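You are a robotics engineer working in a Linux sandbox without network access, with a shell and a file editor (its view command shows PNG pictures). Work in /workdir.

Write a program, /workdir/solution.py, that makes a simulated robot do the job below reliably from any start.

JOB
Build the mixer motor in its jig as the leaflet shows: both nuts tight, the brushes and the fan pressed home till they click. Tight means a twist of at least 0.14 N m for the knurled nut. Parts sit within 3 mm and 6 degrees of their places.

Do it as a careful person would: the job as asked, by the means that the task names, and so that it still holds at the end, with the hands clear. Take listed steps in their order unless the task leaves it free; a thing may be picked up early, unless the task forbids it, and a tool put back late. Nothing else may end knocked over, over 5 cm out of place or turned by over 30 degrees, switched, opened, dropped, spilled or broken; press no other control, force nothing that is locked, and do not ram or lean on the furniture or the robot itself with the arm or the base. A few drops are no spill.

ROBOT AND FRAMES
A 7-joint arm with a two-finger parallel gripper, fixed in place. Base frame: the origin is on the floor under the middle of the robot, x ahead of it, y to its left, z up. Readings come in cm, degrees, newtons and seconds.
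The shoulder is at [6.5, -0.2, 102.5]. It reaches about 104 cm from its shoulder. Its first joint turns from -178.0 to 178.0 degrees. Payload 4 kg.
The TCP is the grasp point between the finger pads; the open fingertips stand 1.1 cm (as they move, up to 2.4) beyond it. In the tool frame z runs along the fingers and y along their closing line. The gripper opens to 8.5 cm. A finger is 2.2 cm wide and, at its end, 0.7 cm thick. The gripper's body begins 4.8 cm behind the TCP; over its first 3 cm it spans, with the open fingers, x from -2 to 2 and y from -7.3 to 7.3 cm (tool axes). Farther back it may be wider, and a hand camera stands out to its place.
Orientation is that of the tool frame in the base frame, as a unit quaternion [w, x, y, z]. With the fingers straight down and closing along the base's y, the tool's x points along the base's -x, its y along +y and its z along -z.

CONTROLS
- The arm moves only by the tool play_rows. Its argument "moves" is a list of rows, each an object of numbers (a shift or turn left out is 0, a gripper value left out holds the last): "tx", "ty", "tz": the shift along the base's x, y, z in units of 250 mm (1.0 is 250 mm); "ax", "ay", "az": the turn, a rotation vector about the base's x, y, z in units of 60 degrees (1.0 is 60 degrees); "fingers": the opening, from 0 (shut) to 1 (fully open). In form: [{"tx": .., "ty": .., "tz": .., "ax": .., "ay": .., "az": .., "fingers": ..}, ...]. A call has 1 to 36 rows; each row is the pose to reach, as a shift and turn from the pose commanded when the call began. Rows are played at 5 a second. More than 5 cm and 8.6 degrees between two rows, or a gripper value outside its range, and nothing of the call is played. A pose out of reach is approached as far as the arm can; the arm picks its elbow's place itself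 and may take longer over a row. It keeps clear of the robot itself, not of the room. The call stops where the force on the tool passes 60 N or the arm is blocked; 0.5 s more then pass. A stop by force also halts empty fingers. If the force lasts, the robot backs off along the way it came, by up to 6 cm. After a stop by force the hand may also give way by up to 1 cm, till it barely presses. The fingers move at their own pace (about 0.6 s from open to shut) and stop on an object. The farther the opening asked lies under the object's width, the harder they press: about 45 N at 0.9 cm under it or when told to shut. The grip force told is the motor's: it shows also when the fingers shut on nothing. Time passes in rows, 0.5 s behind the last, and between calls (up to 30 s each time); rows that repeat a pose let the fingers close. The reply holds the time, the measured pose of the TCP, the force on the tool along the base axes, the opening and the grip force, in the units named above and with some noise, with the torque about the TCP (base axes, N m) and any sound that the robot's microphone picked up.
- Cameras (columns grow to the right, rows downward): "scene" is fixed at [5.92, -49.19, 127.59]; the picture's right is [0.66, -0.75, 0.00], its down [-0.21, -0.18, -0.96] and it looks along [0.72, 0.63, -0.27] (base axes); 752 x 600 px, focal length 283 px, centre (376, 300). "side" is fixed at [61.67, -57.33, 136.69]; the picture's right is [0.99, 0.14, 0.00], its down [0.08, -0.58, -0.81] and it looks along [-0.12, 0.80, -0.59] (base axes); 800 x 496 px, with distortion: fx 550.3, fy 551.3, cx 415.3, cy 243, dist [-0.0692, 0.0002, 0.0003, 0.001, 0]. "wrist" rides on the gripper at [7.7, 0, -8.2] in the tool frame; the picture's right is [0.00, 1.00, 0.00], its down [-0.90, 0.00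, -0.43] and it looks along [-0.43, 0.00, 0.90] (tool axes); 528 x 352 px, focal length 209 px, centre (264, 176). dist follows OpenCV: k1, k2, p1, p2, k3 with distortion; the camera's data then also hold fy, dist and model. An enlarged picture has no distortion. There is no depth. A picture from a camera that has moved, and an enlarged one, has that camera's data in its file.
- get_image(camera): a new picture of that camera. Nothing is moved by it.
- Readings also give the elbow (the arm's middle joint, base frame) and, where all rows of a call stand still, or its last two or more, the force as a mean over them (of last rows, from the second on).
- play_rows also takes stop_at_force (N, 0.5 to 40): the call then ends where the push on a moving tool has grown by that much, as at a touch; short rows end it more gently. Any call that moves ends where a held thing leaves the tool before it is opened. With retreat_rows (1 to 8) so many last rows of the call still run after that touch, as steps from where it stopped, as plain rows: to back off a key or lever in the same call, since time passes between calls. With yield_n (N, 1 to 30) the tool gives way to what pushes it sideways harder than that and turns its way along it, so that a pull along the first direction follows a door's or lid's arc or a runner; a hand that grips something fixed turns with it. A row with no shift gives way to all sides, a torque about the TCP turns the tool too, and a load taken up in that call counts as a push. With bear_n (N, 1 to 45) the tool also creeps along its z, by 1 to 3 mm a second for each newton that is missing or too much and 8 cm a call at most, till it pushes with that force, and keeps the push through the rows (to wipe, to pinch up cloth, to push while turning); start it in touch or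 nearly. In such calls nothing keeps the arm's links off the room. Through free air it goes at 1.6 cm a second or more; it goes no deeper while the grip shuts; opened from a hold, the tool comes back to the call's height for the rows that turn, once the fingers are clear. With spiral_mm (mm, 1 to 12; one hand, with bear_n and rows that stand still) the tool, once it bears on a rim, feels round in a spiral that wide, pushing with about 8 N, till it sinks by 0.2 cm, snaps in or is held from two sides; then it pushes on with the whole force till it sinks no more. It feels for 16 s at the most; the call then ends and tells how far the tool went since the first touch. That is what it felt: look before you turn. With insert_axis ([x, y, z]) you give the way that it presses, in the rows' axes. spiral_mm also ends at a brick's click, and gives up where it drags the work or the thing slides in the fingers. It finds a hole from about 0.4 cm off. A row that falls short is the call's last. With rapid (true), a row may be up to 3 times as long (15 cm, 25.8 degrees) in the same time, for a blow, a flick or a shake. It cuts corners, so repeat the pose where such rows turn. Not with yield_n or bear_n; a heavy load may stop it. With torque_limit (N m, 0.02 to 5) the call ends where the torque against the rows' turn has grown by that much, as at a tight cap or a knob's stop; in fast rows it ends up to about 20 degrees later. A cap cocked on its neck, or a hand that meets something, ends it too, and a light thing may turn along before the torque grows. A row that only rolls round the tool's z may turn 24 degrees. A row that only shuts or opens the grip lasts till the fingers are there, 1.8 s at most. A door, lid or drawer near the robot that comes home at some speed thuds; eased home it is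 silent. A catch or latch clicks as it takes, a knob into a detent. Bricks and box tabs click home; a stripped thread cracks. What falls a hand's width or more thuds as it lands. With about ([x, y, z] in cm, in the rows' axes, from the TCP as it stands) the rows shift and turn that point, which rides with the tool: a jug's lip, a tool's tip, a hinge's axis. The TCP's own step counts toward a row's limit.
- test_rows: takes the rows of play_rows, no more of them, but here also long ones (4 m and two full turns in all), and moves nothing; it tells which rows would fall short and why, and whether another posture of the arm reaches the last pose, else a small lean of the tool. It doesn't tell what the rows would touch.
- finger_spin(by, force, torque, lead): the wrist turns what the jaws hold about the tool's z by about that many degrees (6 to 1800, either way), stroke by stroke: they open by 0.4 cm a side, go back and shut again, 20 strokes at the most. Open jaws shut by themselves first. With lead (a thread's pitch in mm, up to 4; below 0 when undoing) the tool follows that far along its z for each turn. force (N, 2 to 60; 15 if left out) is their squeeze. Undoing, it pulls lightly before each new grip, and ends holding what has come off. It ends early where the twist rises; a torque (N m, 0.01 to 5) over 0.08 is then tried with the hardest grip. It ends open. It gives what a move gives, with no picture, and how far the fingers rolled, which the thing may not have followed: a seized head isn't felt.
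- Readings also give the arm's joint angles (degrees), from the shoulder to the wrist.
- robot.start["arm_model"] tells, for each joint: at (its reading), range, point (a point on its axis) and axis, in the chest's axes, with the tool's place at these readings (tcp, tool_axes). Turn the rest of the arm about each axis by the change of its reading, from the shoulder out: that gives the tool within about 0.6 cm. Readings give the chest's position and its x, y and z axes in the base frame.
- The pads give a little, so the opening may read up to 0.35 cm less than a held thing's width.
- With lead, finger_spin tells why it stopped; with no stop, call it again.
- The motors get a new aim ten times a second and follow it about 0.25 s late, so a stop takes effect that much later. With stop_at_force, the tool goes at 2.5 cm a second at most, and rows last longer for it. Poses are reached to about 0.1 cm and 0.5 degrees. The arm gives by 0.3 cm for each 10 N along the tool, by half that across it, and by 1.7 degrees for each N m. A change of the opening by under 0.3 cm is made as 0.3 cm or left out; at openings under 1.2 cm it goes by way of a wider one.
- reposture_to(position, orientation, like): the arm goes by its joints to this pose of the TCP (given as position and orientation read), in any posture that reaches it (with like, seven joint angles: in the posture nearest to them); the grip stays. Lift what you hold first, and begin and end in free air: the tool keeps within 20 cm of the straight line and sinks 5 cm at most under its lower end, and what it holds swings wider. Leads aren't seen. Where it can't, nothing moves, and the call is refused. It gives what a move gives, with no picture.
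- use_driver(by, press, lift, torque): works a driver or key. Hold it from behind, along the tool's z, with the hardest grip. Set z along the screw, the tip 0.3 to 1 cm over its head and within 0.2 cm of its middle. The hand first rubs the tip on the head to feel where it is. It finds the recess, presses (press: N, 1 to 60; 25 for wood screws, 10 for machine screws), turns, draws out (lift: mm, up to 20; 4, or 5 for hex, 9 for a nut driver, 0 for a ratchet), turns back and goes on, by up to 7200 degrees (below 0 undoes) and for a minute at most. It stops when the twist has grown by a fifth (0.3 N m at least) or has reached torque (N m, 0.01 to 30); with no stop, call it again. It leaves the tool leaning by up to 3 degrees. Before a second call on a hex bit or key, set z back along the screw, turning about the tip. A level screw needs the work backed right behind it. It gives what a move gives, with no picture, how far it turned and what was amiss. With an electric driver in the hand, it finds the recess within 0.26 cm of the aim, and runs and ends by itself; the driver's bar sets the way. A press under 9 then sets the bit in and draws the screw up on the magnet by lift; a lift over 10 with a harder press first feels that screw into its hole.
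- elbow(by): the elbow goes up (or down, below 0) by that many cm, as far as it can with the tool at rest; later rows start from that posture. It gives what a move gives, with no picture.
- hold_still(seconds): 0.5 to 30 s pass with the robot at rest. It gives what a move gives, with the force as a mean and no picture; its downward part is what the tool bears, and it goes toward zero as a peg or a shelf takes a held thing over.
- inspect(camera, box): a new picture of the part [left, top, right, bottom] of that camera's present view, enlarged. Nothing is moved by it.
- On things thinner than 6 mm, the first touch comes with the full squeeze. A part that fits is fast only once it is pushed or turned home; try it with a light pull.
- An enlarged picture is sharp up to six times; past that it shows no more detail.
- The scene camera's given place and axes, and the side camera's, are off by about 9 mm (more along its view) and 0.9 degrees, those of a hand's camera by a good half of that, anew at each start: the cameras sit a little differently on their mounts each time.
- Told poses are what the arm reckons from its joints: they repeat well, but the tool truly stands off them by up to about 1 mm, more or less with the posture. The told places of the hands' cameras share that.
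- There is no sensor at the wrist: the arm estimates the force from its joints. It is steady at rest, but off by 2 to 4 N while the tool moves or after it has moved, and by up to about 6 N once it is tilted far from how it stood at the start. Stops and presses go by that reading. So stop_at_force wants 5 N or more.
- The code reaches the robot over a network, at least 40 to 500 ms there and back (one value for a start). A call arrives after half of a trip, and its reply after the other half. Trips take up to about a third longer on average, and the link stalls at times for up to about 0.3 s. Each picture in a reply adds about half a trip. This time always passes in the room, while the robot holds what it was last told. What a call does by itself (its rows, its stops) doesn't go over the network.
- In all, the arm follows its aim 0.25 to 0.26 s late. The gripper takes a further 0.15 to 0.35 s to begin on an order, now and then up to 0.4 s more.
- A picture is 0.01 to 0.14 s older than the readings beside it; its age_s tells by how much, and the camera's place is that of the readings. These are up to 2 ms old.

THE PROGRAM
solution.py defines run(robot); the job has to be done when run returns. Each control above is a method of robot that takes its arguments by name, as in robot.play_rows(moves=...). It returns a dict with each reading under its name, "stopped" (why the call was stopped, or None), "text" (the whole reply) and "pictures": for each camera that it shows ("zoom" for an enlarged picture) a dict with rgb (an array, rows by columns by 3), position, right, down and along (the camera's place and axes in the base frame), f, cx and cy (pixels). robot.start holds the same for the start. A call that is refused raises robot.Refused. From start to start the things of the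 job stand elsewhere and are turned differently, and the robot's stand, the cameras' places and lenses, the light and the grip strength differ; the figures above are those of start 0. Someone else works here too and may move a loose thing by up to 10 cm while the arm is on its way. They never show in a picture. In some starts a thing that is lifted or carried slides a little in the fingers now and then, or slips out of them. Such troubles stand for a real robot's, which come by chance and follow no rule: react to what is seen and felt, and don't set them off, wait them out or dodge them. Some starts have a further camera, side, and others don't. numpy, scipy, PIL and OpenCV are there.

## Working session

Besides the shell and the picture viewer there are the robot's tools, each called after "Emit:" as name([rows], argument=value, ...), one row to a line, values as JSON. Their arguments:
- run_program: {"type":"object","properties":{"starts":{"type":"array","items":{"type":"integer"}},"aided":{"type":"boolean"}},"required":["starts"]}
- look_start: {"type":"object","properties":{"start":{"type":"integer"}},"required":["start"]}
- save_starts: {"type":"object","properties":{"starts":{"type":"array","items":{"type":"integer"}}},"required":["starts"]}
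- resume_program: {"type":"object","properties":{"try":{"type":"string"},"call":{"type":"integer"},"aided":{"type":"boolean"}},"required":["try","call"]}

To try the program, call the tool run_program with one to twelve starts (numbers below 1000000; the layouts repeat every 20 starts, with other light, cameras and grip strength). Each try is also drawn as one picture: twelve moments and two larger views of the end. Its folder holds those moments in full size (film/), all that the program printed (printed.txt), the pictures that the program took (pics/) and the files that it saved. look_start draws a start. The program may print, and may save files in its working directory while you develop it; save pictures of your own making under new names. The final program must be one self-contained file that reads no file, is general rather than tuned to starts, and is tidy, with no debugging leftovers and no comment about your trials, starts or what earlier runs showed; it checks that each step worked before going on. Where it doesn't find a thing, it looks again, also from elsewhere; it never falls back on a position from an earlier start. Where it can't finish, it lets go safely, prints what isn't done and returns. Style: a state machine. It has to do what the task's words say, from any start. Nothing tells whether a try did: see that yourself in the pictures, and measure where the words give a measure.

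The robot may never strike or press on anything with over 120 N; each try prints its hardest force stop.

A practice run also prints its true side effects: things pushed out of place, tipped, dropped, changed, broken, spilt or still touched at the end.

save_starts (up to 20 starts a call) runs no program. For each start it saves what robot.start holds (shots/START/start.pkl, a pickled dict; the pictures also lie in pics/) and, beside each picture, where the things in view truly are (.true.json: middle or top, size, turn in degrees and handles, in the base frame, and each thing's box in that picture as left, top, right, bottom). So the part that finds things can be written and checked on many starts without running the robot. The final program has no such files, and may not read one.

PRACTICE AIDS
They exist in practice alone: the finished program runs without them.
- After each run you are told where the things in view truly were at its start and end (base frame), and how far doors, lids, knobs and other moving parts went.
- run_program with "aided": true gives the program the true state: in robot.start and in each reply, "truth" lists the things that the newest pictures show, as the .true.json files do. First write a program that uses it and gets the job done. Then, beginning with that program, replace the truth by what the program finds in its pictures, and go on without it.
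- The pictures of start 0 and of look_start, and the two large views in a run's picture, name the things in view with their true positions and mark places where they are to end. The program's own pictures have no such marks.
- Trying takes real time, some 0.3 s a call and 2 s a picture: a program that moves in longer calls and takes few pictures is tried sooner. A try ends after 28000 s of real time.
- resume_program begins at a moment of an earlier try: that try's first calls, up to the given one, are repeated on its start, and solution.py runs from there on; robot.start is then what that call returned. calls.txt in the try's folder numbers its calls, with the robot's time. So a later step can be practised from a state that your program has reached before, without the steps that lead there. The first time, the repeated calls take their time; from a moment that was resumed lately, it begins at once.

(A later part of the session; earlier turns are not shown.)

```bash
cd /workdir && wc -l src/*.py dev/*.py && cat mk.sh && cat lg && cat tr && cat src/10_geometry.py src/20_parts.py
```

```text
   253 src/10_geometry.py
    54 src/20_parts.py
    52 src/22_models.py
   205 src/30_vision.py
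   172 src/40_arm.py
   139 src/45_world.py
    51 src/48_colour.py
    72 src/50_survey.py
   246 src/55_census.py
   154 src/60_grasp.py
    94 src/62_staging.py
   208 src/70_hand.py
   596 src/80_job.py
    61 dev/base.py
    41 dev/e1.py
    14 dev/h_data.py
    32 dev/h_map.py
    25 dev/h_measure.py
     9 dev/h_t.py
   110 dev/harness.py
     9 dev/mont.py
     6 dev/sub.py
    36 dev/t_census.py
    15 dev/t_dbg.py
    24 dev/t_hand.py
     5 dev/t_jig.py
    24 dev/t_plan.py
    11 dev/t_swap.py
    82 dev/tools.py
  2800 total
#!/bin/bash
# mk.sh [resume.pkl] [stop tuple] [from state] [hook file]
cd /workdir
{ cat src/*.py; echo "RESUME = '${1:+/workdir/runs/$1}'; STOP = ${2:-None}; FROM_STATE = '$3'"; cat dev/harness.py; [ -n "$4" ] && cat $4; } > solution.py
python -m py_compile solution.py
#!/bin/bash
# lg run start from to [grep -v pattern] [width]
d=/workdir/runs/$1_start$2
awk -v a=${3:-0} -v b=${4:-99999} '{ if (match($0,/^\[[0-9]+\]/)) n=substr($0,2,RLENGTH-2)+0; if (n>=a && n<=b) print }' $d/log.txt | grep -v "changed by as much" | grep -v "${5:-^$}" | grep -v '^\[[0-9]*\] == \(pick\|bring\|insert\|release\|verify\|plan\)' | sed 's/  */ /g; s/\[ /[/g; s/ \]/]/g' | cut -c1-${6:-170}
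#!/bin/bash
# tr run : troubles of all starts
for d in /workdir/runs/$1_start*; do echo "--- ${d##*start}: $(tail -1 $d/printed.txt | cut -c1-150)"; grep -h "TROUBLE\|MOVED\|LOST\|STOP\|JOINTS\|thud\|Error\|SLID\|REPOST" $d/log.txt | grep -v "changed by as much" | cut -c1-${3:-130} | awk '!/JOINTS/ || n++<1' | head -${2:-8}; done
import contextlib
import copy
import itertools
import math
import re
from collections import namedtuple

import cv2
import numpy as np
from scipy.ndimage import binary_fill_holes, distance_transform_edt, maximum_filter
from scipy.optimize import least_squares
from scipy.spatial import cKDTree
from scipy.spatial.transform import Rotation

X, Y, Z = np.eye(3)


# ---------------------------------------------------------------- geometry
# Lengths are in cm and angles in degrees; a pose is a 4 x 4 matrix.

def unit(v):
    v = np.asarray(v, float)
    return v / math.hypot(*v)


def turn(axis, angle):
    x, y, z = unit(axis).tolist()
    c, s = math.cos(math.radians(angle)), math.sin(math.radians(angle))
    k = 1 - c
    return np.array([(c + x * x * k, x * y * k - z * s, x * z * k + y * s),
                     (x * y * k + z * s, c + y * y * k, y * z * k - x * s),
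                     (x * z * k - y * s, y * z * k + x * s, c + z * z * k)])


def rotvec(matrix):
    return Rotation.from_matrix(matrix[:3, :3]).as_rotvec(degrees=True)


def pose(position=(0, 0, 0), rotation=np.eye(3)):
    result = np.eye(4)
    result[:3, :3], result[:3, 3] = rotation, position
    return result


def shift(x=0.0, y=0.0, z=0.0):
    return pose((x, y, z))


def spin(axis, angle):
    return pose(rotation=turn(axis, angle))


def twist(six):
    """The pose for a shift (first three numbers) and a rotation vector (last three)."""
    return pose(six[:3], Rotation.from_rotvec(six[3:], degrees=True).as_matrix())


def inv(p):
    return pose(-p[:3, :3].T @ p[:3, 3], p[:3, :3].T)


def carry(p, points):
    return np.asarray(points, float) @ p[:3, :3].T + p[:3, 3]


def wrap(angle, period=360):
    return (angle + period / 2) % period - period / 2


def heading(v):
    return math.degrees(math.atan2(v[1], v[0]))


def between(a, b):
    return math.degrees(math.acos(max(-1.0, min(1.0, unit(a) @ unit(b)))))


def swing(a, b):
    """The smallest rotation that takes direction a to direction b."""
    axis = np.cross(a, b)
    return turn(axis, between(a, b)) if np.linalg.norm(axis) > 1e-9 else np.eye(3)


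def blend(a, b, share):
    rotation = Rotation.from_rotvec(rotvec(b @ inv(a)) * share, degrees=True).as_matrix()
    return pose(a[:3, 3] + (b[:3, 3] - a[:3, 3]) * share, rotation @ a[:3, :3])


def apart(a, b):
    return float(np.linalg.norm(a[:3, 3] - b[:3, 3]))


def tool_down(yaw):
    """Fingers straight down, the hand camera standing out toward this heading."""
    return turn(Z, yaw) @ np.diag([1.0, -1.0, -1.0])


class Prism:
    """A rectangle with rounded corners, raised from z0 to z1 while it widens by `flare`."""

    def __init__(self, length, width, radius, z0, z1, at=(0, 0), angle=0, flare=0.0, cut=False):
        self.half, self.radius = np.array([length, width]) / 2, radius
        self.z0, self.z1, self.flare, self.cut = z0, z1, flare, cut
        self.at, self.axes = np.array(at, float), turn(Z, angle)[:2, :2]
        self.rims, self.sides = (0, 1), not cut

    def shows(self, rims=(), sides=False):
        """Say which rims (0 foot, 1 top) and whether the sides make edges in a picture."""
        self.rims, self.sides = rims, sides
        return self

    def covers(self, points):
        q = np.abs((points[..., :2] - self.at) @ self.axes) - self.half + self.radius
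        qx, qy = q[..., 0], q[..., 1]
        gap = np.hypot(np.maximum(qx, 0), np.maximum(qy, 0)) + np.minimum(np.maximum(qx, qy), 0)
        t = (points[..., 2] - self.z0) / (self.z1 - self.z0)
        return (t >= 0) & (t <= 1) & (gap < self.radius + self.flare * t)

    def outline(self, step):
        """Points round the foot, and their outward normals."""
        core, points, normals = self.half - self.radius, [], []
        corners = np.array([(1, 1), (-1, 1), (-1, -1), (1, -1), (1, 1)]) * core
        for i in range(4):
            count = math.ceil(self.radius * math.pi / 2 / step)
            for a in (i + (np.arange(count) + 0.5) / count) * math.pi / 2:
                normals.append((math.cos(a), math.sin(a)))
                points.append(corners[i] + self.radius * np.array(normals[-1]))
            side = (math.cos((i + 1) * math.pi / 2), math.sin((i + 1) * math.pi / 2))
            count = round(np.linalg.norm(corners[i + 1] - corners[i]) / step)
            for t in (np.arange(count) + 0.5) / max(count, 1):
                normals.append(side)
                points.append(corners[i] * (1 - t) + corners[i + 1] * t + self.radius * np.array(side))
        return np.array(points) @ self.axes.T + self.at, np.array(normals) @ self.axes.T


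def disc(diameter, z0, z1, at=(0, 0), top=None, cut=False):
    flare = 0.0 if top is None else (top - diameter) / 2
    return Prism(diameter, diameter, diameter / 2, z0, z1, at, flare=flare, cut=cut)


def hole(diameter, z0, z1, at=(0, 0), top=None):
    return disc(diameter, z0, z1, at, top, cut=True)


class Solid:
    """Prisms added and cut in order; it knows its creases, its skin and what it hides."""
    CELL = 0.05

    def __init__(self, prisms, step=0.15):
        self.prisms, self.step = prisms, step
        rims = [np.c_[p + n * prism.flare * t, np.full(len(p), z)]
                for prism in prisms if not prism.cut for p, n in [prism.outline(0.1)]
                for t, z in ((0, prism.z0), (1, prism.z1))]
        self.low, self.high = np.vstack(rims).min(0), np.vstack(rims).max(0)
        self.middle = (self.low + self.high) / 2
        self.size = np.linalg.norm(self.high - self.low) / 2
        self.cell = max(self.CELL, (np.prod(self.high - self.low) / 3e6) ** (1 / 3))
        axes = [np.arange(a + self.cell / 2, b, self.cell) for a, b in zip(self.low, self.high)]
        plane = np.stack(np.meshgrid(axes[0], axes[1], [0.0], indexing="ij"), -1)[:, :, 0]
        self.grid = np.stack([self.covers(plane + Z * z, z) for z in axes[2]], -1)
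        self.creases = self.find_creases()
        self.walls = [(prism, *prism.outline(min(0.05, prism.radius / 3)))
                      for prism in prisms if prism.z1 - prism.z0 > 0.25 and prism.sides]
        self.skin = self.find_skin(max(0.3, 1.6 * step))
        self.zone = None

    def covers(self, points, level=None):
        inside = np.zeros(points.shape[:-1], bool)
        for prism in self.prisms:
            if level is None or prism.z0 <= level <= prism.z1:
                part = prism.covers(points)
                inside = inside & ~part if prism.cut else inside | part
        return inside

    def find_creases(self):
        """Rim points at which the surface folds: their places, tangents and outward directions."""
        angles = (np.arange(24) + 0.5) * math.pi / 12
        found = []
        for prism in self.prisms:
            p, n = prism.outline(self.step)
            n3 = np.c_[n, np.zeros(len(n))]
            ring = np.cos(angles)[:, None, None] * n3 + np.sin(angles)[:, None, None] * Z
            for t in prism.rims:
                points = np.c_[p + n * prism.flare * t, np.full(len(p), (prism.z0, prism.z1)[t])]
                inside = self.covers(points + 0.015 * ring)
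                share = inside.mean(0)
                keep = (share > 0.1) & (share < 0.9) & (np.abs(share - 0.5) > 0.07)
                outward = (ring * ~inside[..., None]).sum(0)[keep]
                outward /= np.linalg.norm(outward, axis=1, keepdims=True)
                found.append(np.hstack([points[keep], np.cross(Z, n3[keep]), outward]))
        found = np.vstack(found)
        twins = cKDTree(found[:, :3]).query_pairs(self.step / 4, output_type="ndarray")
        return np.delete(found, twins[:, 1], 0)

    def find_skin(self, step):
        padded = np.pad(self.grid, 1)
        core = padded.copy()
        for axis in range(3):
            core &= np.roll(padded, 1, axis) & np.roll(padded, -1, axis)
        points = (np.argwhere(padded & ~core) - 0.5) * self.cell + self.low
        points = points[np.argsort(-np.linalg.norm(points - self.middle, axis=1), kind="stable")]
        cells = np.floor(points / step).astype(int) @ np.array([1, 1 << 10, 1 << 20])
        return points[np.unique(cells, return_index=True)[1]]

    def contours(self, eye):
        """The creases and the walls' outlines, as seen from this point in the solid's frame."""
        found = [self.creases]
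        for prism, p, n in self.walls:
            height = prism.z1 - prism.z0
            facing = ((eye[:2] - p) * n).sum(1) - prism.flare / height * (eye[2] - prism.z0)
            count = math.ceil(height / self.step)
            t = ((np.arange(count) + 0.5) / count)[:, None]
            for i in np.flatnonzero(facing * np.roll(facing, 1) < 0):
                share = facing[i] / (facing[i] - facing[i - 1])
                outward = np.r_[unit(n[i] + (n[i - 1] - n[i]) * share), 0]
                run = outward * prism.flare + Z * height
                points = np.r_[p[i] + (p[i - 1] - p[i]) * share, prism.z0] + t * run
                found.append(np.hstack([points, np.tile(np.r_[unit(run), outward], (count, 1))]))
        lines = np.vstack(found[1:] + [np.zeros((0, 9))])
        bare = self.covers(lines[:, :3] - 0.03 * lines[:, 6:]) & ~self.covers(lines[:, :3] + 0.03 * lines[:, 6:])
        edges = np.vstack([self.creases, lines[bare]])
        return edges if self.zone is None else edges[self.zone(edges[:, :3])]

    def within(self, zone):
        """The same solid, showing only the contour points that pass this test."""
        part = copy.copy(self)
        part.zone = zone
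        return part

    def hides(self, points, eye):
        """Which points the solid hides from the eye (all in the solid's frame)."""
        rays = eye - points
        length = np.linalg.norm(rays, axis=1)
        rays /= length[:, None]
        enter, leave = ray_span(points, rays, self.low, self.high)
        enter, leave = np.maximum(enter, 0), np.minimum(leave, length)
        hidden, crossing = np.zeros(len(points), bool), np.flatnonzero(enter < leave)
        if len(crossing):
            t = np.arange(0, (leave - enter)[crossing].max(), 2 * self.cell, dtype=np.float32)
            first = (points + rays * enter[:, None] - self.low)[crossing] / self.cell
            cells = (first.astype(np.float32)[:, None]
                     + (rays[crossing] / self.cell).astype(np.float32)[:, None] * t[:, None]).astype(np.int32)
            cells = np.clip(cells, 0, np.array(self.grid.shape) - 1)
            solid = self.grid[cells[..., 0], cells[..., 1], cells[..., 2]]
            hidden[crossing] = (solid & (t < (leave - enter)[crossing, None])).any(1)
        return hidden


def ray_span(origins, rays, low, high):
    """Where rays enter and leave a box."""
    rays = np.where(np.abs(rays) < 1e-9, 1e-9, rays)
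    a, b = (low - origins) / rays, (high - origins) / rays
    return np.minimum(a, b).max(-1), np.maximum(a, b).min(-1)


# ---------------------------------------------------------------- the hand

def tip_reach(opening):
    """How far the fingertips stand beyond the TCP."""
    return 1.13 + math.sqrt(5.715 ** 2 - (opening / 2 - 0.55) ** 2) - 4.355


def hand_boxes(opening):
    """The hand as boxes in the tool's frame: low corners, high corners, radii of the upright edges."""
    tip, y = tip_reach(opening), opening / 2
    finger = [(1.1, y, y + 0.75, tip - 3.8, tip),
              (0.8, y + 0.7, y + 1.4, tip - 3.8, tip - 0.6),
              (1.95, y + 0.1, y + 1.7, tip - 5.2, tip - 3.8),
              (1.4, y + 0.1, y + 3.15, tip - 5.7, tip - 4.4),
              (1.95, 0.6 + y * 0.3, min(y + 4.4, 7.3), tip - 7.2, tip - 5.2),
              (1.95, 0.0, 6.2 + y * 0.26, -9.5, tip - 7.2)]
    boxes = [(-x, min(s * a, s * b), z0, x, max(s * a, s * b), z1, 0) for x, a, b, z0, z1 in finger for s in (1, -1)]
    boxes += [(-2.0, -3.8, -7.9, 2.0, 3.8, -4.8, 0),      # palm
              (-3.8, -3.8, -14.2, 3.8, 3.8, -7.9, 3.8),
              (-5.0, -1.6, -14.2, -3.5, 1.6, -10.0, 0),   # cable socket
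              (3.0, -1.2, -14.0, 7.0, 1.2, -9.5, 0),      # camera and its bracket
              (5.5, -2.3, -12.5, 11.0, 2.3, -6.4, 0),
              (0.0, -4.8, -19.0, 8.0, 4.8, -14.2, 1.5),
              (-4.8, -4.8, -36.0, 4.8, 4.8, -14.2, 4.8)]  # wrist
    boxes = np.array(boxes)
    return boxes[:, :3], boxes[:, 3:6], boxes[:, 6]


SEEN_BOXES = slice(0, 13)


def hand_gap(tool, opening, points, most=3.0):
    """The distance from the hand to the nearest of the points, up to `most`."""
    low, high, radius = hand_boxes(opening)
    local = carry(inv(tool), points)
    local = local[((local > low.min(0) - most) & (local < high.max(0) + most)).all(1)]
    gap = most
    for a, b, r in zip(low, high, radius):
        q = np.abs(local - (a + b) / 2) - (b - a) / 2
        q = q[q.max(1) < gap]
        if len(q):
            side = np.hypot(*np.maximum(q[:, :2] + r, 0).T) + np.minimum((q[:, :2] + r).max(1), 0) - r
            depth = np.minimum(np.maximum(side, q[:, 2]), 0)
            gap = min(gap, (np.hypot(np.maximum(side, 0), np.maximum(q[:, 2], 0)) + depth).min())
    return float(gap)


def hand_lowest(tool, opening):
    low, high, radius = hand_boxes(opening)
    up = tool[2, :3]
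    half = (high - low) / 2 - radius[:, None] * (1, 1, 0)
    return float(((low + high) / 2 @ up - half @ np.abs(up) - radius * np.hypot(*up[:2])).min() + tool[2, 3])
```

```bash
cd /workdir && cat src/22_models.py src/40_arm.py
```

```text
# ---------------------------------------------------------------- the things
# Each stands on z = 0 of its own frame; x runs from stud to stud.

STUD_X = 3.9
STUDS = ((STUD_X, 0), (-STUD_X, 0))
PEGS = [(x, 3.5) for x in (-6, 0, 6)]
FEET = [(a * 3.6, b * 1.6) for a in (1, -1) for b in (1, -1)]


def seat(z):
    """A bearing's seat on a plate whose top is at z."""
    return [disc(2.86, z, z + 0.4), hole(2.26, z, z + 0.32).shows((0,)), hole(2.26, z + 0.32, z + 0.4, top=2.42),
            hole(1.2, z - 0.6, z)]


SHAPES = {
    "jig": [Prism(15, 10, 0.02, 0, 1.8)]
           + [p for at in FEET for p in (hole(1.06, 1.0, 1.8, at).shows(), hole(1.06, 1.72, 1.8, at, top=1.22))]
           + [disc(0.8, 1.8, 1.83, (a * 6.5, b * 3.95)) for a in (1, -1) for b in (1, -1)],
    "board": [Prism(20, 12, 0.02, 0, 0.8)] + [disc(0.55, 0.8, 1.4, (x, -2.5)) for x in (-7.5, -2.5, 2.5, 7.5)]
             + [p for at in PEGS for p in (disc(1.4, 0.8, 1.4, at), disc(0.55, 1.4, 2.0, at))],
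    "leaflet": [Prism(42, 29.7, 0.02, -0.2, 0, (0, 14.85))],
    "block": [Prism(8, 8, 0.02, 0, 2.4), hole(0.88, 0.6, 2.4).shows(), hole(0.88, 2.32, 2.4, top=1.04)],
    "lower bracket": [Prism(9.62, 5.02, 0.8, 1.12, 1.7)] + seat(1.7) + [disc(1.0, 0, 1.12, at) for at in FEET]
                     + [p for at in STUDS for p in (disc(1.2, 1.7, 5.0, at), disc(0.58, 5.0, 16.6, at).shows((0,), True),
                                                    disc(0.58, 16.6, 16.7, at, top=0.4).shows((1,)))],
    "bearing": [disc(2.2, 0, 0.7), hole(1.9, 0.66, 0.7).shows((1,)), disc(1.2, 0.6, 0.7), hole(0.84, 0, 0.7)],
    "air baffle": [disc(6.1, 0, 1.7), Prism(9.2, 1.6, 0.75, 1.42, 1.7), hole(5.5, 0.3, 1.7), hole(3.9, 0, 0.3)]
                  + [hole(0.7, 1.42, 1.7, at) for at in STUDS],
    "field coil": [disc(5.7, 1.0, 6.2), Prism(9.18, 1.34, 0.66, 1.0, 6.2)]
                  + [Prism(4, 0.5, 0.02, 0.9, 6.3, (0, y), cut=True) for y in (3, -3)]
                  + [p.shows() for z0, z1 in ((0, 1.0), (6.2, 7.2))
                     for p in (disc(5.3, z0, z1), Prism(6, 1.5, 0.02, z0, z1, cut=True))]
                  + [hole(3.9, 0, 7.2).shows(), hole(3.9, 6.12, 6.2).shows((1,))]
                  + [p for at in STUDS for p in (hole(0.66, 0, 7, at).shows(), hole(0.66, 6.12, 6.2, at, top=0.82))],
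    "armature": [disc(0.78, 0, 16.2), disc(0.6, 16.2, 17.6).shows((0,), True), disc(0.6, 17.6, 17.7, top=0.44).shows((1,)), disc(1.04, 1.9, 3.4, top=1.66),
                 disc(1.8, 3.4, 3.8, top=2.7).shows(), disc(2.7, 3.8, 4.6, top=3.3).shows(), disc(3.57, 4.6, 10),
                 disc(3.3, 10, 10.8, top=2.8).shows(), disc(2.8, 10.8, 11.3, top=1.9).shows(),
                 disc(2.38, 11.33, 13.5), disc(1.12, 13.5, 14.62, top=0.95)],
    "sleeve": [disc(1.2, 0, 4.2), hole(0.66, 0, 4.2).shows(), hole(0.66, 4.12, 4.2, top=0.82).shows((1,))],
    "upper bracket": [Prism(9.42, 2.5, 0.8, 2.5, 3.1), Prism(2.2, 6.4, 0.3, 2.5, 3.1)] + seat(3.1)
                     + [Prism(1.68, 1.7, 0.02, 0, 2.5, (0, y)) for y in (2.35, -2.35)]
                     + [hole(0.7, 2.5, 3.1, at) for at in STUDS],
    "nut": [disc(1.3, 0, 0.7), disc(1.88, 0.7, 1.6), hole(0.65, 0, 1.6)],
    "brush": [Prism(1.7, 1.4, 0.1, 0, 1.4, (-0.85, 0)), Prism(1.7, 0.6, 0.02, 0.4, 1.0, (0.85, 0))],
    "fan": [disc(5, 0.05, 0.24), disc(1.6, 0, 1.6)]
           + [Prism(4.96, 0.14, 0.02, 0.24, 1.22, angle=a).shows((1,)) for a in range(0, 180, 30)] + [hole(0.64, 0, 1.6)],
}
COARSE = {"jig": 0.25, "board": 0.25, "block": 0.25, "leaflet": 0.6}
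SOLIDS = {name: Solid(prisms, COARSE.get(name, 0.12)) for name, prisms in SHAPES.items()}


# ---------------------------------------------------------------- the arm

FULL_OPEN = 8.5


class Trouble(Exception):
    """Something went otherwise than planned. `remedy` is the state that deals with it."""

    def __init__(self, what, remedy="recover"):
        super().__init__(what)
        self.remedy = remedy


class Eye:
    """Where the hand camera sits on the tool, as told and as calibrated, and how it renders the table's blue."""

    def __init__(self, told):
        self.told, self.mount, self.doubt = told, told, 1.0
        self.table = None


def camera_pose(picture):
    axes = np.column_stack([picture["right"], picture["down"], picture["along"]])
    return pose(picture["position"], Rotation.from_matrix(axes).as_matrix())


class Arm:
    def __init__(self, robot):
        self.robot, self.heard, self.gripping = robot, [], False
        self.read(robot.start)
        self.aim, self.asked = self.tool, self.opening
        model, chest = robot.start["arm_model"], np.array(robot.start["chest position"])
        points = np.array(model["point"]) + chest
        self.shoulder = np.r_[points[0, :2], points[1, 2]]
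        self.upper_arm = np.linalg.norm(points[3] - points[1])
        self.forearm = np.linalg.norm(points[5] - points[3])
        self.hand = np.linalg.norm(np.array(model["tcp"]) + chest - points[5])
        self.lens = robot.start["pictures"]["wrist"]
        self.eye = Eye(inv(self.tool) @ camera_pose(self.lens))

    def read(self, reply):
        w, x, y, z = reply["orientation"]
        self.tool = pose(reply["position"], Rotation.from_quat([x, y, z, w]).as_matrix())
        self.force, self.torque = np.array(reply["ft_force"]), np.array(reply["torque"])
        self.opening, self.joints = reply["width"], reply["joint angles"]
        self.stopped, self.text = reply["stopped"], reply["text"]
        self.listen(reply)
        return reply

    def listen(self, reply):
        for line in re.findall(r"^heard: (.*)$", reply["text"], re.MULTILINE):
            self.heard = self.heard + re.findall(r"\w+", line)
        return reply

    @property
    def shied(self):
        """Whether the last move ended only because the arm came near the robot's own stand."""
        return "robot's body" in (self.stopped or "")

    @property
    def twisted(self):
        """Whether the wrist has gone over into its mirrored posture, in which it soon meets its limits."""
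        return self.joints[5] < 0 and abs(self.joints[4]) > 95

    # -- what the arm can reach

    def polar(self, tool):
        """Bearing, distance and height round the shoulder, then the tool's lean (two numbers) and roll."""
        offset = tool[:3, 3] - self.shoulder
        local = turn(Z, -heading(offset)) @ tool[:3, :3]
        lean = swing(-Z, local[:, 2])
        return np.r_[heading(offset), np.hypot(*offset[:2]), tool[2, 3], rotvec(lean)[:2], heading(lean.T @ local[:, 0])]

    def here(self):
        """The tool's polar pose, its roll counted on past half a turn as the wrist has it."""
        polar = self.polar(self.tool)
        if abs(polar[5]) > 140 and polar[5] * self.joints[6] < 0:
            polar[5] -= 360 * np.sign(polar[5])
        return polar

    def from_polar(self, polar):
        bearing, distance, height, lean_x, lean_y, roll = polar
        lean = Rotation.from_rotvec([lean_x, lean_y, 0], degrees=True).as_matrix()
        position = np.r_[(self.shoulder + turn(Z, bearing) @ X * distance)[:2], height]
        return pose(position, turn(Z, bearing) @ lean @ tool_down(roll))

    def spare(self, tool):
        """How much reach is to spare (cm), at the elbow or at the wrist."""
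        x, y, z = (tool[:3, 3] - self.hand * tool[:3, 2] - self.shoulder).tolist()
        out, length, a, b = math.hypot(x, y), math.hypot(x, y, z), self.upper_arm, self.forearm
        droop = math.acos(min(1.0, max(-1.0, (b * b + length * length - a * a) / (2 * b * length)))) - math.asin(z / length)
        fold = between((x, y, -out * math.tan(droop)) if droop < math.pi / 2 else -Z, tool[:3, 2])
        return min(a + b - 0.6 - length, length - 27, out - 20, (114 - fold) / 3)

    # -- moving

    def play(self, poses, opening=None, base=None, **options):
        """Play poses as rows. They count from the measured pose unless `base` is given."""
        base = self.tool if base is None else base
        if opening is not None:
            self.asked = float(np.clip(opening, 0, FULL_OPEN))
        for first in range(0, len(poses), 36):
            rows = []
            for p in poses[first:first + 36]:
                numbers = np.r_[(p[:3, 3] - base[:3, 3]) / 25, rotvec(p @ inv(base)) / 60]
                rows.append(dict(zip(("tx", "ty", "tz", "ax", "ay", "az"), map(float, numbers))))
                if opening is not None:
                    rows[-1]["fingers"] = self.asked / FULL_OPEN
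                if len(rows) > 1 and np.linalg.norm(numbers[3:]) > 2.9:
                    break
            self.read(self.robot.play_rows(moves=rows, **options))
            base = self.aim = self.tool if self.stopped else poses[first + len(rows) - 1]
            if self.gripping and (self.opening < self.asked + 0.1 or "left the tool" in (self.stopped or "")):
                note("LOST", width=self.opening, asked=self.asked, at=self.tool[:3, 3], text=self.stopped, heard=self.heard)
                self.gripping = False
                raise Trouble("the part slipped out of the fingers", "slipped")
            if self.stopped:
                return False
            if len(rows) < len(poses[first:first + 36]):
                return self.play(poses[first + len(rows):], None, base, **options)
        return True

    @staticmethod
    def line(start, goal, step=4.0, angle=7.5):
        count = max(1, math.ceil(apart(start, goal) / step), math.ceil(np.linalg.norm(rotvec(goal @ inv(start))) / angle))
        return [blend(start, goal, (i + 1) / count) for i in range(count)]

    def go(self, goal, step=4.0, opening=None, **options):
        return self.play(self.line(self.tool, goal, step), opening, **options)

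    def push(self, offset, step=0.2, **options):
        """Move the commanded pose on by an offset, whatever the tool has met."""
        return self.play(self.line(self.aim, pose(offset) @ self.aim, step), base=self.aim, **options)

    def set_fingers(self, opening):
        self.play([self.aim], opening, base=self.aim)

    def reposture(self):
        """Go by the joints into the usual posture, elbow up and wrist unturned, at a pose close by."""
        bearing, _, height, _, _, roll = self.polar(self.tool).tolist()
        for distance, rise, turned_to in itertools.product((45, 51, 40), (0, 5), (np.clip(roll, -140, 140), 0, 90, -90)):
            goal = self.from_polar([bearing, distance, height + rise, 0, 0, turned_to])
            x, y, z, w = Rotation.from_matrix(goal[:3, :3]).as_quat().tolist()
            with contextlib.suppress(self.robot.Refused):
                self.read(self.robot.reposture_to(position=goal[:3, 3].tolist(), orientation=[w, x, y, z],
                                                  like=[bearing, 10, 0, 90, 0, 80, float(turned_to)]))
                note("REPOSTURE", joints=self.joints, how=(distance, rise, turned_to))
                self.aim = self.tool
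                return
        note("REPOSTURE refused", joints=self.joints)

    # -- seeing

    def look(self, box):
        picture = self.listen(self.robot.inspect(camera="wrist", box=[int(round(b)) for b in box]))["pictures"]["zoom"]
        camera = camera_pose(picture)
        return View(picture, camera @ inv(self.eye.told), self.opening, self.eye)

    def look_at(self, points, margin=0.6):
        """An enlarged picture that takes in these points."""
        height, width = self.lens["rgb"].shape[:2]
        local = carry(inv(self.tool @ self.eye.mount), points)
        depth = np.maximum(local[:, 2:], 3.0)
        pixels = local[:, :2] / depth * self.lens["f"] + (self.lens["cx"], self.lens["cy"])
        pixels = np.clip(pixels, 0, (width, height))
        rim = margin * self.lens["f"] / depth.min()
        share = np.clip(((np.ptp(pixels, axis=0) + 2 * rim) / (width, height)).max(), 1 / 6, 0.9)
        size = share * np.array([width, height])
        corner = np.clip((pixels.min(0) + pixels.max(0) - size) / 2, 0, (width, height) - size)
        return self.look(np.r_[corner, corner + size])
```

```bash
cd /workdir && cat src/30_vision.py src/45_world.py src/48_colour.py
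```

```text
# ---------------------------------------------------------------- fitting solids to pictures

class View:
    """A picture of the hand camera, with the pose and opening that the hand had."""

    def __init__(self, picture, tool, opening, eye):
        self.rgb = np.ascontiguousarray(picture["rgb"][..., :3])
        self.f, self.centre = picture["f"], np.array([picture["cx"], picture["cy"]]) - 0.5
        self.tool, self.opening, self.eye = tool, opening, eye
        self.size = np.array(self.rgb.shape[1::-1])
        self.floor = 0.35 * float(self.rgb.mean()) + 5
        self.blurred, self.fields = {}, {}

    @property
    def camera(self):
        return self.tool @ self.eye.mount

    def pixels(self, local):
        return local[..., :2] / np.maximum(local[..., 2:], 1e-3) * self.f + self.centre

    def project(self, points):
        return self.pixels(carry(inv(self.camera), points))

    def holds(self, pixels, margin=3):
        return ((pixels > margin) & (pixels < self.size - 1 - margin)).all(-1)

    def smooth(self, blur):
        if blur not in self.blurred:
            if len(self.blurred) > 2:
                self.blurred.clear()
            self.blurred[blur] = cv2.GaussianBlur(self.rgb.astype(np.float32), (0, 0), blur)
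        return self.blurred[blur]

    def sample(self, pixels, blur):
        grid = pixels.astype(np.float32)
        return cv2.remap(self.smooth(blur), grid[..., 0], grid[..., 1], cv2.INTER_LINEAR,
                         borderMode=cv2.BORDER_REPLICATE)

    def edge_field(self, pixel):
        """Edge directions as doubled angles, in cells of about this many pixels."""
        shrink = 2 ** (max(0, round(2 * math.log2(pixel))) / 2)
        if shrink not in self.fields:
            small = cv2.resize(self.smooth(0.4 * shrink + 0.4), None, fx=1 / shrink, fy=1 / shrink,
                               interpolation=cv2.INTER_LINEAR)
            level = cv2.blur(small.mean(-1), (3, 3))[..., None] + self.floor
            gx, gy = (cv2.Sobel(small, cv2.CV_32F, *d, scale=0.25) / level for d in ((1, 0), (0, 1)))
            xx, yy, xy = (gx * gx).sum(-1), (gy * gy).sum(-1), (gx * gy).sum(-1)
            field = np.dstack([xx - yy, 2 * xy]) / (xx + yy + 0.12 ** 2)[..., None]
            self.fields[shrink] = cv2.GaussianBlur(field, (0, 0), 0.7)
        return self.fields[shrink], shrink

    def behind_hand(self, points):
        """Which points (in the tool's frame) the fingers may hide."""
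        low, high, _ = hand_boxes(self.opening)
        eye = self.eye.mount[:3, 3]
        enter, leave = ray_span(eye, (points - eye)[:, None], low[SEEN_BOXES] - self.eye.doubt,
                                high[SEEN_BOXES] + self.eye.doubt)
        return ((enter < leave) & (enter > 0) & (enter < 1)).any(1)

    def visible(self, solid, placed, others=()):
        """The contour points of a solid that this picture shows."""
        eye = self.camera[:3, 3]
        local_eye = carry(inv(placed), eye)
        edges = solid.contours(local_eye)
        edges = edges[self.holds(self.project(carry(placed, edges[:, :3])))]
        edges = edges[~self.behind_hand(carry(inv(self.tool) @ placed, edges[:, :3]))]
        edges = edges[~solid.hides(edges[:, :3] + 1.5 * solid.cell * edges[:, 6:], local_eye)]
        for other, at in others:
            lifted = carry(inv(at) @ placed, edges[:, :3] + 0.08 * edges[:, 6:])
            edges = edges[~other.hides(lifted, carry(inv(at), eye))]
        return edges


class Trace:
    """The contour of a solid in one view, and the picture's edges that lie beside it."""

    def __init__(self, view, edges, to_camera, reach):
        self.view, self.edges, self.points = view, edges, edges[:, :3]
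        local = carry(to_camera, self.points)
        self.origin = view.pixels(local)
        along = view.pixels(local + 0.01 * edges[:, 3:6] @ to_camera[:3, :3].T) - self.origin
        along /= np.linalg.norm(along, axis=1, keepdims=True) + 1e-12
        self.normal = along[:, ::-1] * (1, -1)
        self.scale = view.f / np.median(local[:, 2])
        step = max(1.0, reach * self.scale / 16)
        count = max(4, math.ceil(reach * self.scale / step))
        self.offsets = np.arange(-count - 2, count + 3) * step
        line = self.origin[:, None] + self.offsets[:, None] * self.normal[:, None]
        blur = round(0.8 * step * 2) / 2
        left, mid, right = (view.sample(line + k * 1.5 * step * along[:, None], blur) for k in (-1, 0, 1))
        mean = (left + mid + right) / 3
        level = mean[:, 1:-1].mean(-1) + view.floor
        across = np.linalg.norm(mean[:, 2:] - mean[:, :-2], axis=-1) / level
        lengthwise = np.linalg.norm(right - left, axis=-1)[:, 1:-1] / 1.5 / level
        before, here, after = across[:, :-2], across[:, 1:-1], across[:, 2:]
        power = np.maximum(here - lengthwise[:, 1:-1], 0) ** 2
        self.strength = np.where((here > before) & (here >= after), power / (power + 0.06 ** 2), 0)
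        bend = np.minimum(before - 2 * here + after, -1e-9)
        self.found = self.offsets[2:-2] + step * np.clip(0.5 * (before - after) / bend, -0.5, 0.5)

    def place(self, to_camera):
        return ((self.view.pixels(carry(to_camera, self.points)) - self.origin) * self.normal).sum(1)

    def match(self, place, spread):
        """For each point the way to its likeliest edge (cm), and that edge's weight."""
        gap = (self.found - place[:, None]) / self.scale
        spread = max(spread, 0.8 / self.scale)
        weight = self.strength * np.exp(-0.5 * (gap / spread) ** 2)
        best = (np.arange(len(gap)), weight.argmax(1))
        return gap[best], weight[best]


def align(sights, sigma, reach, start=None, finest=0.022):
    """Fit parameters with a prior of spread `sigma`, so that solids lie on the edges of pictures.

    A sight is (view, solid, function from the parameters to the solid's pose, what may hide it).
    Returns the parameters and the share of the contour that found an edge.
    """
    sigma = np.asarray(sigma, float)
    x = np.zeros(len(sigma)) if start is None else np.array(start, float)
    spread, traces = reach / 2, []
    while True:
        traces = []
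        for view, solid, placing, others in sights:
            edges = view.visible(solid, placing(x), others)
            if len(edges) > 8:
                traces.append((Trace(view, edges, inv(view.camera) @ placing(x), 2.5 * spread), placing))
        if not traces:
            return x, 0.0
        frames = [inv(trace.view.camera) for trace, _ in traces]
        for _ in range(6):
            rows, gaps, weights = [], [], []
            for (trace, placing), frame in zip(traces, frames):
                place = trace.place(frame @ placing(x))
                gap, weight = trace.match(place, spread)
                rows.append(np.stack([trace.place(frame @ placing(x + d)) - place
                                      for d in np.eye(len(x)) * 1e-3], 1) / (1e-3 * trace.scale))
                gaps.append(gap)
                weights.append(weight)
            rows, gaps, weights = np.vstack(rows), np.concatenate(gaps), np.concatenate(weights)
            trust = weights / (3 * spread) ** 2
            normal = rows.T @ (rows * trust[:, None]) + np.diag(sigma ** -2)
            x = x + np.linalg.solve(normal, rows.T @ (gaps * trust) - x / sigma ** 2)
        if spread <= finest:
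            return x, float(weights.mean())
        spread = max(finest, spread * 0.55)


def sweep(solid, placed, offsets, views, grain, others=(), most=160):
    """How well the solid's contour lies on edges when it is moved by each of the offsets."""
    total, count = np.zeros(len(offsets)), 0.0
    for view in views:
        edges = view.visible(solid, placed, others)
        if len(edges) < 12:
            continue
        weight = len(edges)
        edges = edges[np.linspace(0, len(edges) - 1, min(most, len(edges))).astype(int)]
        frame = inv(view.camera)
        local = carry(frame @ placed, edges[:, :3])
        along = view.pixels(local + 0.01 * edges[:, 3:6] @ (frame @ placed)[:3, :3].T) - view.pixels(local)
        angle = 2 * np.arctan2(along[:, 1], along[:, 0])
        field, shrink = view.edge_field(0.7 * grain * view.f / np.median(local[:, 2]))
        moved = local.astype(np.float32) + (offsets @ frame[:3, :3].T).astype(np.float32)[:, None]
        grid = ((view.pixels(moved) + 0.5) / shrink - 0.5).astype(np.float32)
        found = cv2.remap(field, grid[..., 0], grid[..., 1], cv2.INTER_LINEAR)
        total -= weight * (found[..., 0] @ np.cos(angle) + found[..., 1] @ np.sin(angle)) / len(edges)
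        count += weight
    return total / max(count, 1)


def lattice(reach, grain, depth=0.0):
    across = np.arange(-round(reach / grain), round(reach / grain) + 1) * grain
    up = np.arange(-round(depth / grain), round(depth / grain) + 1) * grain
    return np.stack(np.meshgrid(across, across, up), -1).reshape(-1, 3)


def search(solid, guess, views, reach, grain, yaws=(0,), depth=0.0, others=()):
    """The best pose among shifts of the guess and turns about the vertical, and its score."""
    offsets, best = lattice(reach, grain, depth), (guess, -1.0)
    for yaw in yaws:
        placed = pose(guess[:3, 3], turn(Z, yaw) @ guess[:3, :3])
        scores = sweep(solid, placed, offsets, views, grain, others)
        if scores.max() > best[1]:
            best = (pose(offsets[scores.argmax()]) @ placed, float(scores.max()))
    return best


def nudged(placed, six, pivot=(0, 0, 0)):
    """A pose shifted along and turned about the outer frame's axes, round a point of its own."""
    point = carry(placed, pivot)
    return pose(point) @ twist(six) @ pose(-point) @ placed


def farthest(solid, a, b):
    """How far any point of a solid moves from one pose to the other."""
    return float(np.linalg.norm(carry(a, solid.skin) - carry(b, solid.skin), axis=1).max())


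def refine(solid, guess, views, sigma, reach, others=()):
    def placing(x):
        return nudged(guess, x, solid.middle)
    x, share = align([(view, solid, placing, others) for view in views], sigma, reach)
    return placing(x), share


# ---------------------------------------------------------------- what stands on the bench, and ways past it

class Thing:
    def __init__(self, kind, placed):
        self.kind, self.pose = kind, placed
        self.fitted, self.examined, self.flat, self.shifts = False, False, True, 0
        self.tried = []         # poses of the tool from which picking it up has failed

    @property
    def solid(self):
        return SOLIDS[self.kind]

    @property
    def skin(self):
        return carry(self.pose, self.solid.skin)

    @property
    def centre(self):
        return carry(self.pose, self.solid.middle)


class Bench:
    def __init__(self, height):
        self.height, self.outline = height, None
        self.things, self.mirages = [], []

    def all(self, kind):
        return [thing for thing in self.things if thing.kind == kind]

    def loose(self):
        return [thing for thing in self.things if thing.kind in GRIPS and not thing.fitted]

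    def support(self, points, kind):
        """The height of what a thing of this kind would stand on at these points."""
        height = np.full(points.shape[:-1], float(self.height))
        for thing in self.all("jig") + self.all("board"):
            local, plate = carry(inv(thing.pose), points)[..., :2], thing.solid.prisms[0]
            height[(np.abs(local) < plate.half).all(-1)] = self.height + plate.z1
            for peg in PEGS if thing.kind == "board" and kind in ("bearing", "nut") else ():
                height[np.linalg.norm(local - peg, axis=-1) < 1.0] = self.height + (1.4 if kind == "bearing" else 2.0)
        return height

    def screens(self, near, *ignored):
        """The things that may hide something near this point."""
        return [(thing.solid, thing.pose) for thing in self.things
                if thing not in ignored and np.linalg.norm(thing.centre - near) < thing.solid.size + 16]


class Room:
    """The free space over the bench, with some things left out and perhaps a load in the hand."""

    def __init__(self, bench, *ignored, load=None):
        self.bench, self.height, self.load = bench, bench.height, load
        self.points = np.vstack([thing.skin for thing in bench.things if thing not in ignored] + [np.full((1, 3), 1e3)])
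        self.tree = cKDTree(self.points)

    def hand_gap(self, tool, opening, most=3.0):
        return hand_gap(tool, opening, self.points, most)

    def lowest(self, tool, opening):
        """The height of the lowest point of the hand and its load."""
        return min(hand_lowest(tool, opening), math.inf if self.load is None else carry(tool, self.load)[:, 2].min())

    def gap(self, tool, opening, most=3.0):
        gap = min(self.hand_gap(tool, opening, most), self.lowest(tool, opening) - self.height)
        if self.load is not None:
            gap = min(gap, self.tree.query(carry(tool, self.load), distance_upper_bound=most)[0].min())
        return gap


def strain(arm, tool):
    """What a pose costs the arm: little in the middle of its range, infinity beyond it."""
    spare, bearing = arm.spare(tool), heading(tool[:3, 3] - arm.shoulder)
    if spare < 0 or abs(bearing) > 112:
        return math.inf
    roll = math.degrees(math.atan2(tool[1, 0] + tool[0, 1], tool[0, 0] - tool[1, 1]))
    return max(0, 3 - spare) / 3 + (wrap(roll - bearing) / 150) ** 4


def eased(arm, start, goal, pace):
    """Poses from one polar pose to another, gently started and ended."""
    way = goal - start
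    shift_rows = np.linalg.norm([math.radians(way[0]) * max(start[1], goal[1]), way[1], way[2]]) / pace
    turn_rows = (abs(way[0] + way[5]) + np.hypot(*way[3:5]) * (1 + abs(way[5]) / 90)) / 7.5
    rows = max(shift_rows, turn_rows)
    if rows < 0.005:
        return []
    steps = np.r_[0.3, 0.7, np.ones(max(0, math.ceil(rows - 2))), 0.7, 0.3] if rows > 1 else np.ones(2)
    return [arm.from_polar(start + way * share) for share in np.cumsum(steps) / steps.sum()]


def raised(arm, polar, level):
    """The polar pose at this height, drawn in as far as the arm needs."""
    polar = polar.copy()
    polar[2] = level
    for change in sorted(np.arange(-16, 13, 1.0), key=abs):
        if arm.spare(arm.from_polar(polar + np.eye(6)[1] * change)) > 0.2:
            return polar + np.eye(6)[1] * change
    return polar


def route(arm, room, goal, opening, pace=4.0):
    """A path to the goal that keeps clear of everything: direct, or else over the top."""
    start, end = arm.here(), arm.polar(goal)
    if abs(end[5]) > 175 and abs(start[5] - end[5]) > 300:
        end[5] -= 360 * np.sign(end[5])
    first, last = room.gap(arm.tool, opening), room.gap(goal, opening)

    def leg(a, b, most):
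        """By how much a leg lacks the gap that it needs: `most`, or less near a tight end of the way."""
        checked, slack = eased(arm, a, b, 1.2), 0.0
        if not all(arm.spare(tool) > -0.3 for tool in checked[::3]):
            return -5.0
        for tool in checked:
            need = min(most, first - 0.15 + 0.2 * apart(tool, arm.tool), last - 0.15 + 0.2 * apart(tool, goal))
            slack = min(slack, room.gap(tool, opening, max(need, 0) + 0.1) - need)
        return slack

    if min(first, last) > 1 and leg(start, end, 2.2) >= 0:
        return eased(arm, start, end, pace)
    best, best_slack = None, -math.inf
    for level in max(start[2], end[2]) + np.arange(0, 40, 3.0):
        up, over = raised(arm, start, level), raised(arm, end, level)
        for corners in ([start, up, over, end],
                        [start, up, np.r_[up[0], min(up[1], 52), level, 0, 0, up[5]],
                         np.r_[over[0], min(over[1], 52), level, 0, 0, over[5]], over, end]):
            needs = [min(first, 0.8) - 0.15] + [2.2] * (len(corners) - 3) + [min(last, 0.8) - 0.15]
            worst = min(leg(a, b, need) for a, b, need in zip(corners, corners[1:], needs))
            if worst > best_slack + 0.05 or worst >= 0:
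                best, best_slack = corners, worst
            if worst >= 0:
                break
        if best_slack >= 0:
            break
    if best_slack < -0.6:
        raise Trouble("no free way for the arm")
    return [tool for a, b in zip(best, best[1:]) for tool in eased(arm, a, b, pace)]


# ---------------------------------------------------------------- colours, measured against the table's blue

def ramp(x, start, end):
    return np.clip((x - start) / (end - start), 0, 1)


def table_colour(pictures):
    """The mean colour of the bluest things in sight."""
    pixels = np.vstack([rgb[::4, ::4, :3].reshape(-1, 3) for rgb in pictures]).astype(np.float32) + 2
    pixels = pixels[pixels.sum(1) > np.percentile(pixels.sum(1), 25)]
    blueness = pixels[:, 2] / pixels[:, 0]
    return np.median(pixels[blueness > np.percentile(blueness, 85) * 0.9], axis=0)


HUES = {
    "table": lambda light, warm, green: ramp(warm, 0.32, 0.18) * ramp(light, -1.2, -0.8),
    "pale": lambda light, warm, green: ramp(warm, 0.2, 0.36) * ramp(warm, 0.85, 0.7) * ramp(light, -0.7, -0.3),
    "dark": lambda light, warm, green: ramp(light - np.clip(warm, 0, 0.4), -0.7, -1.1) * ramp(warm, 1.1, 0.8),
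    "wood": lambda light, warm, green: ramp(warm, 0.7, 0.85) * ramp(warm, 1.4, 1.2) * ramp(green, 0, 0.03) * ramp(light, -0.8, -0.5),
    "brown": lambda light, warm, green: ramp(warm, 0.7, 0.85) * ramp(green, 0.04, 0.01) * ramp(green, -0.17, -0.11),
    "red": lambda light, warm, green: ramp(warm, 0.7, 1.0) * ramp(green, -0.1, -0.2),
    "copper": lambda light, warm, green: ramp(warm, 1.1, 1.3) * ramp(green, -0.17, -0.08),
}


def hue_map(view, *hues):
    """How far each pixel has one of these hues, from 0 to 1."""
    r, g, b = np.moveaxis(np.log((cv2.GaussianBlur(view.rgb, (0, 0), 0.7).astype(np.float32) + 2) / view.eye.table), -1, 0)
    light, warm = (r + g + b) / 3, r - b
    table = np.abs(warm) < 0.15
    if table.mean() > 0.05:
        light = light - np.percentile(light[table], 60)
    return np.minimum(sum(HUES[hue](light, warm, g - (r + b) / 2) for hue in hues), 1).astype(np.float32)


def silhouette(view, solid, placed, grow=0.0):
    """The pixels that a solid covers, with a rim of `grow` cm."""
    local = carry(inv(view.camera) @ placed, solid.skin)
    local = local[local[:, 2] > 3]
    pixels = np.round(view.pixels(local)).astype(int)
    mask = np.zeros(view.rgb.shape[:2], np.uint8)
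    inside = view.holds(pixels, -1)
    if not inside.any():
        return mask > 0
    mask[pixels[inside, 1], pixels[inside, 0]] = 1
    scale = view.f / local[inside, 2].min()
    bridge = 1.7 * solid.step * scale + 1
    mask = cv2.distanceTransform(1 - mask, cv2.DIST_L2, 3) <= bridge + grow * scale
    return binary_fill_holes(cv2.distanceTransform(mask.astype(np.uint8), cv2.DIST_L2, 3) > bridge)
```

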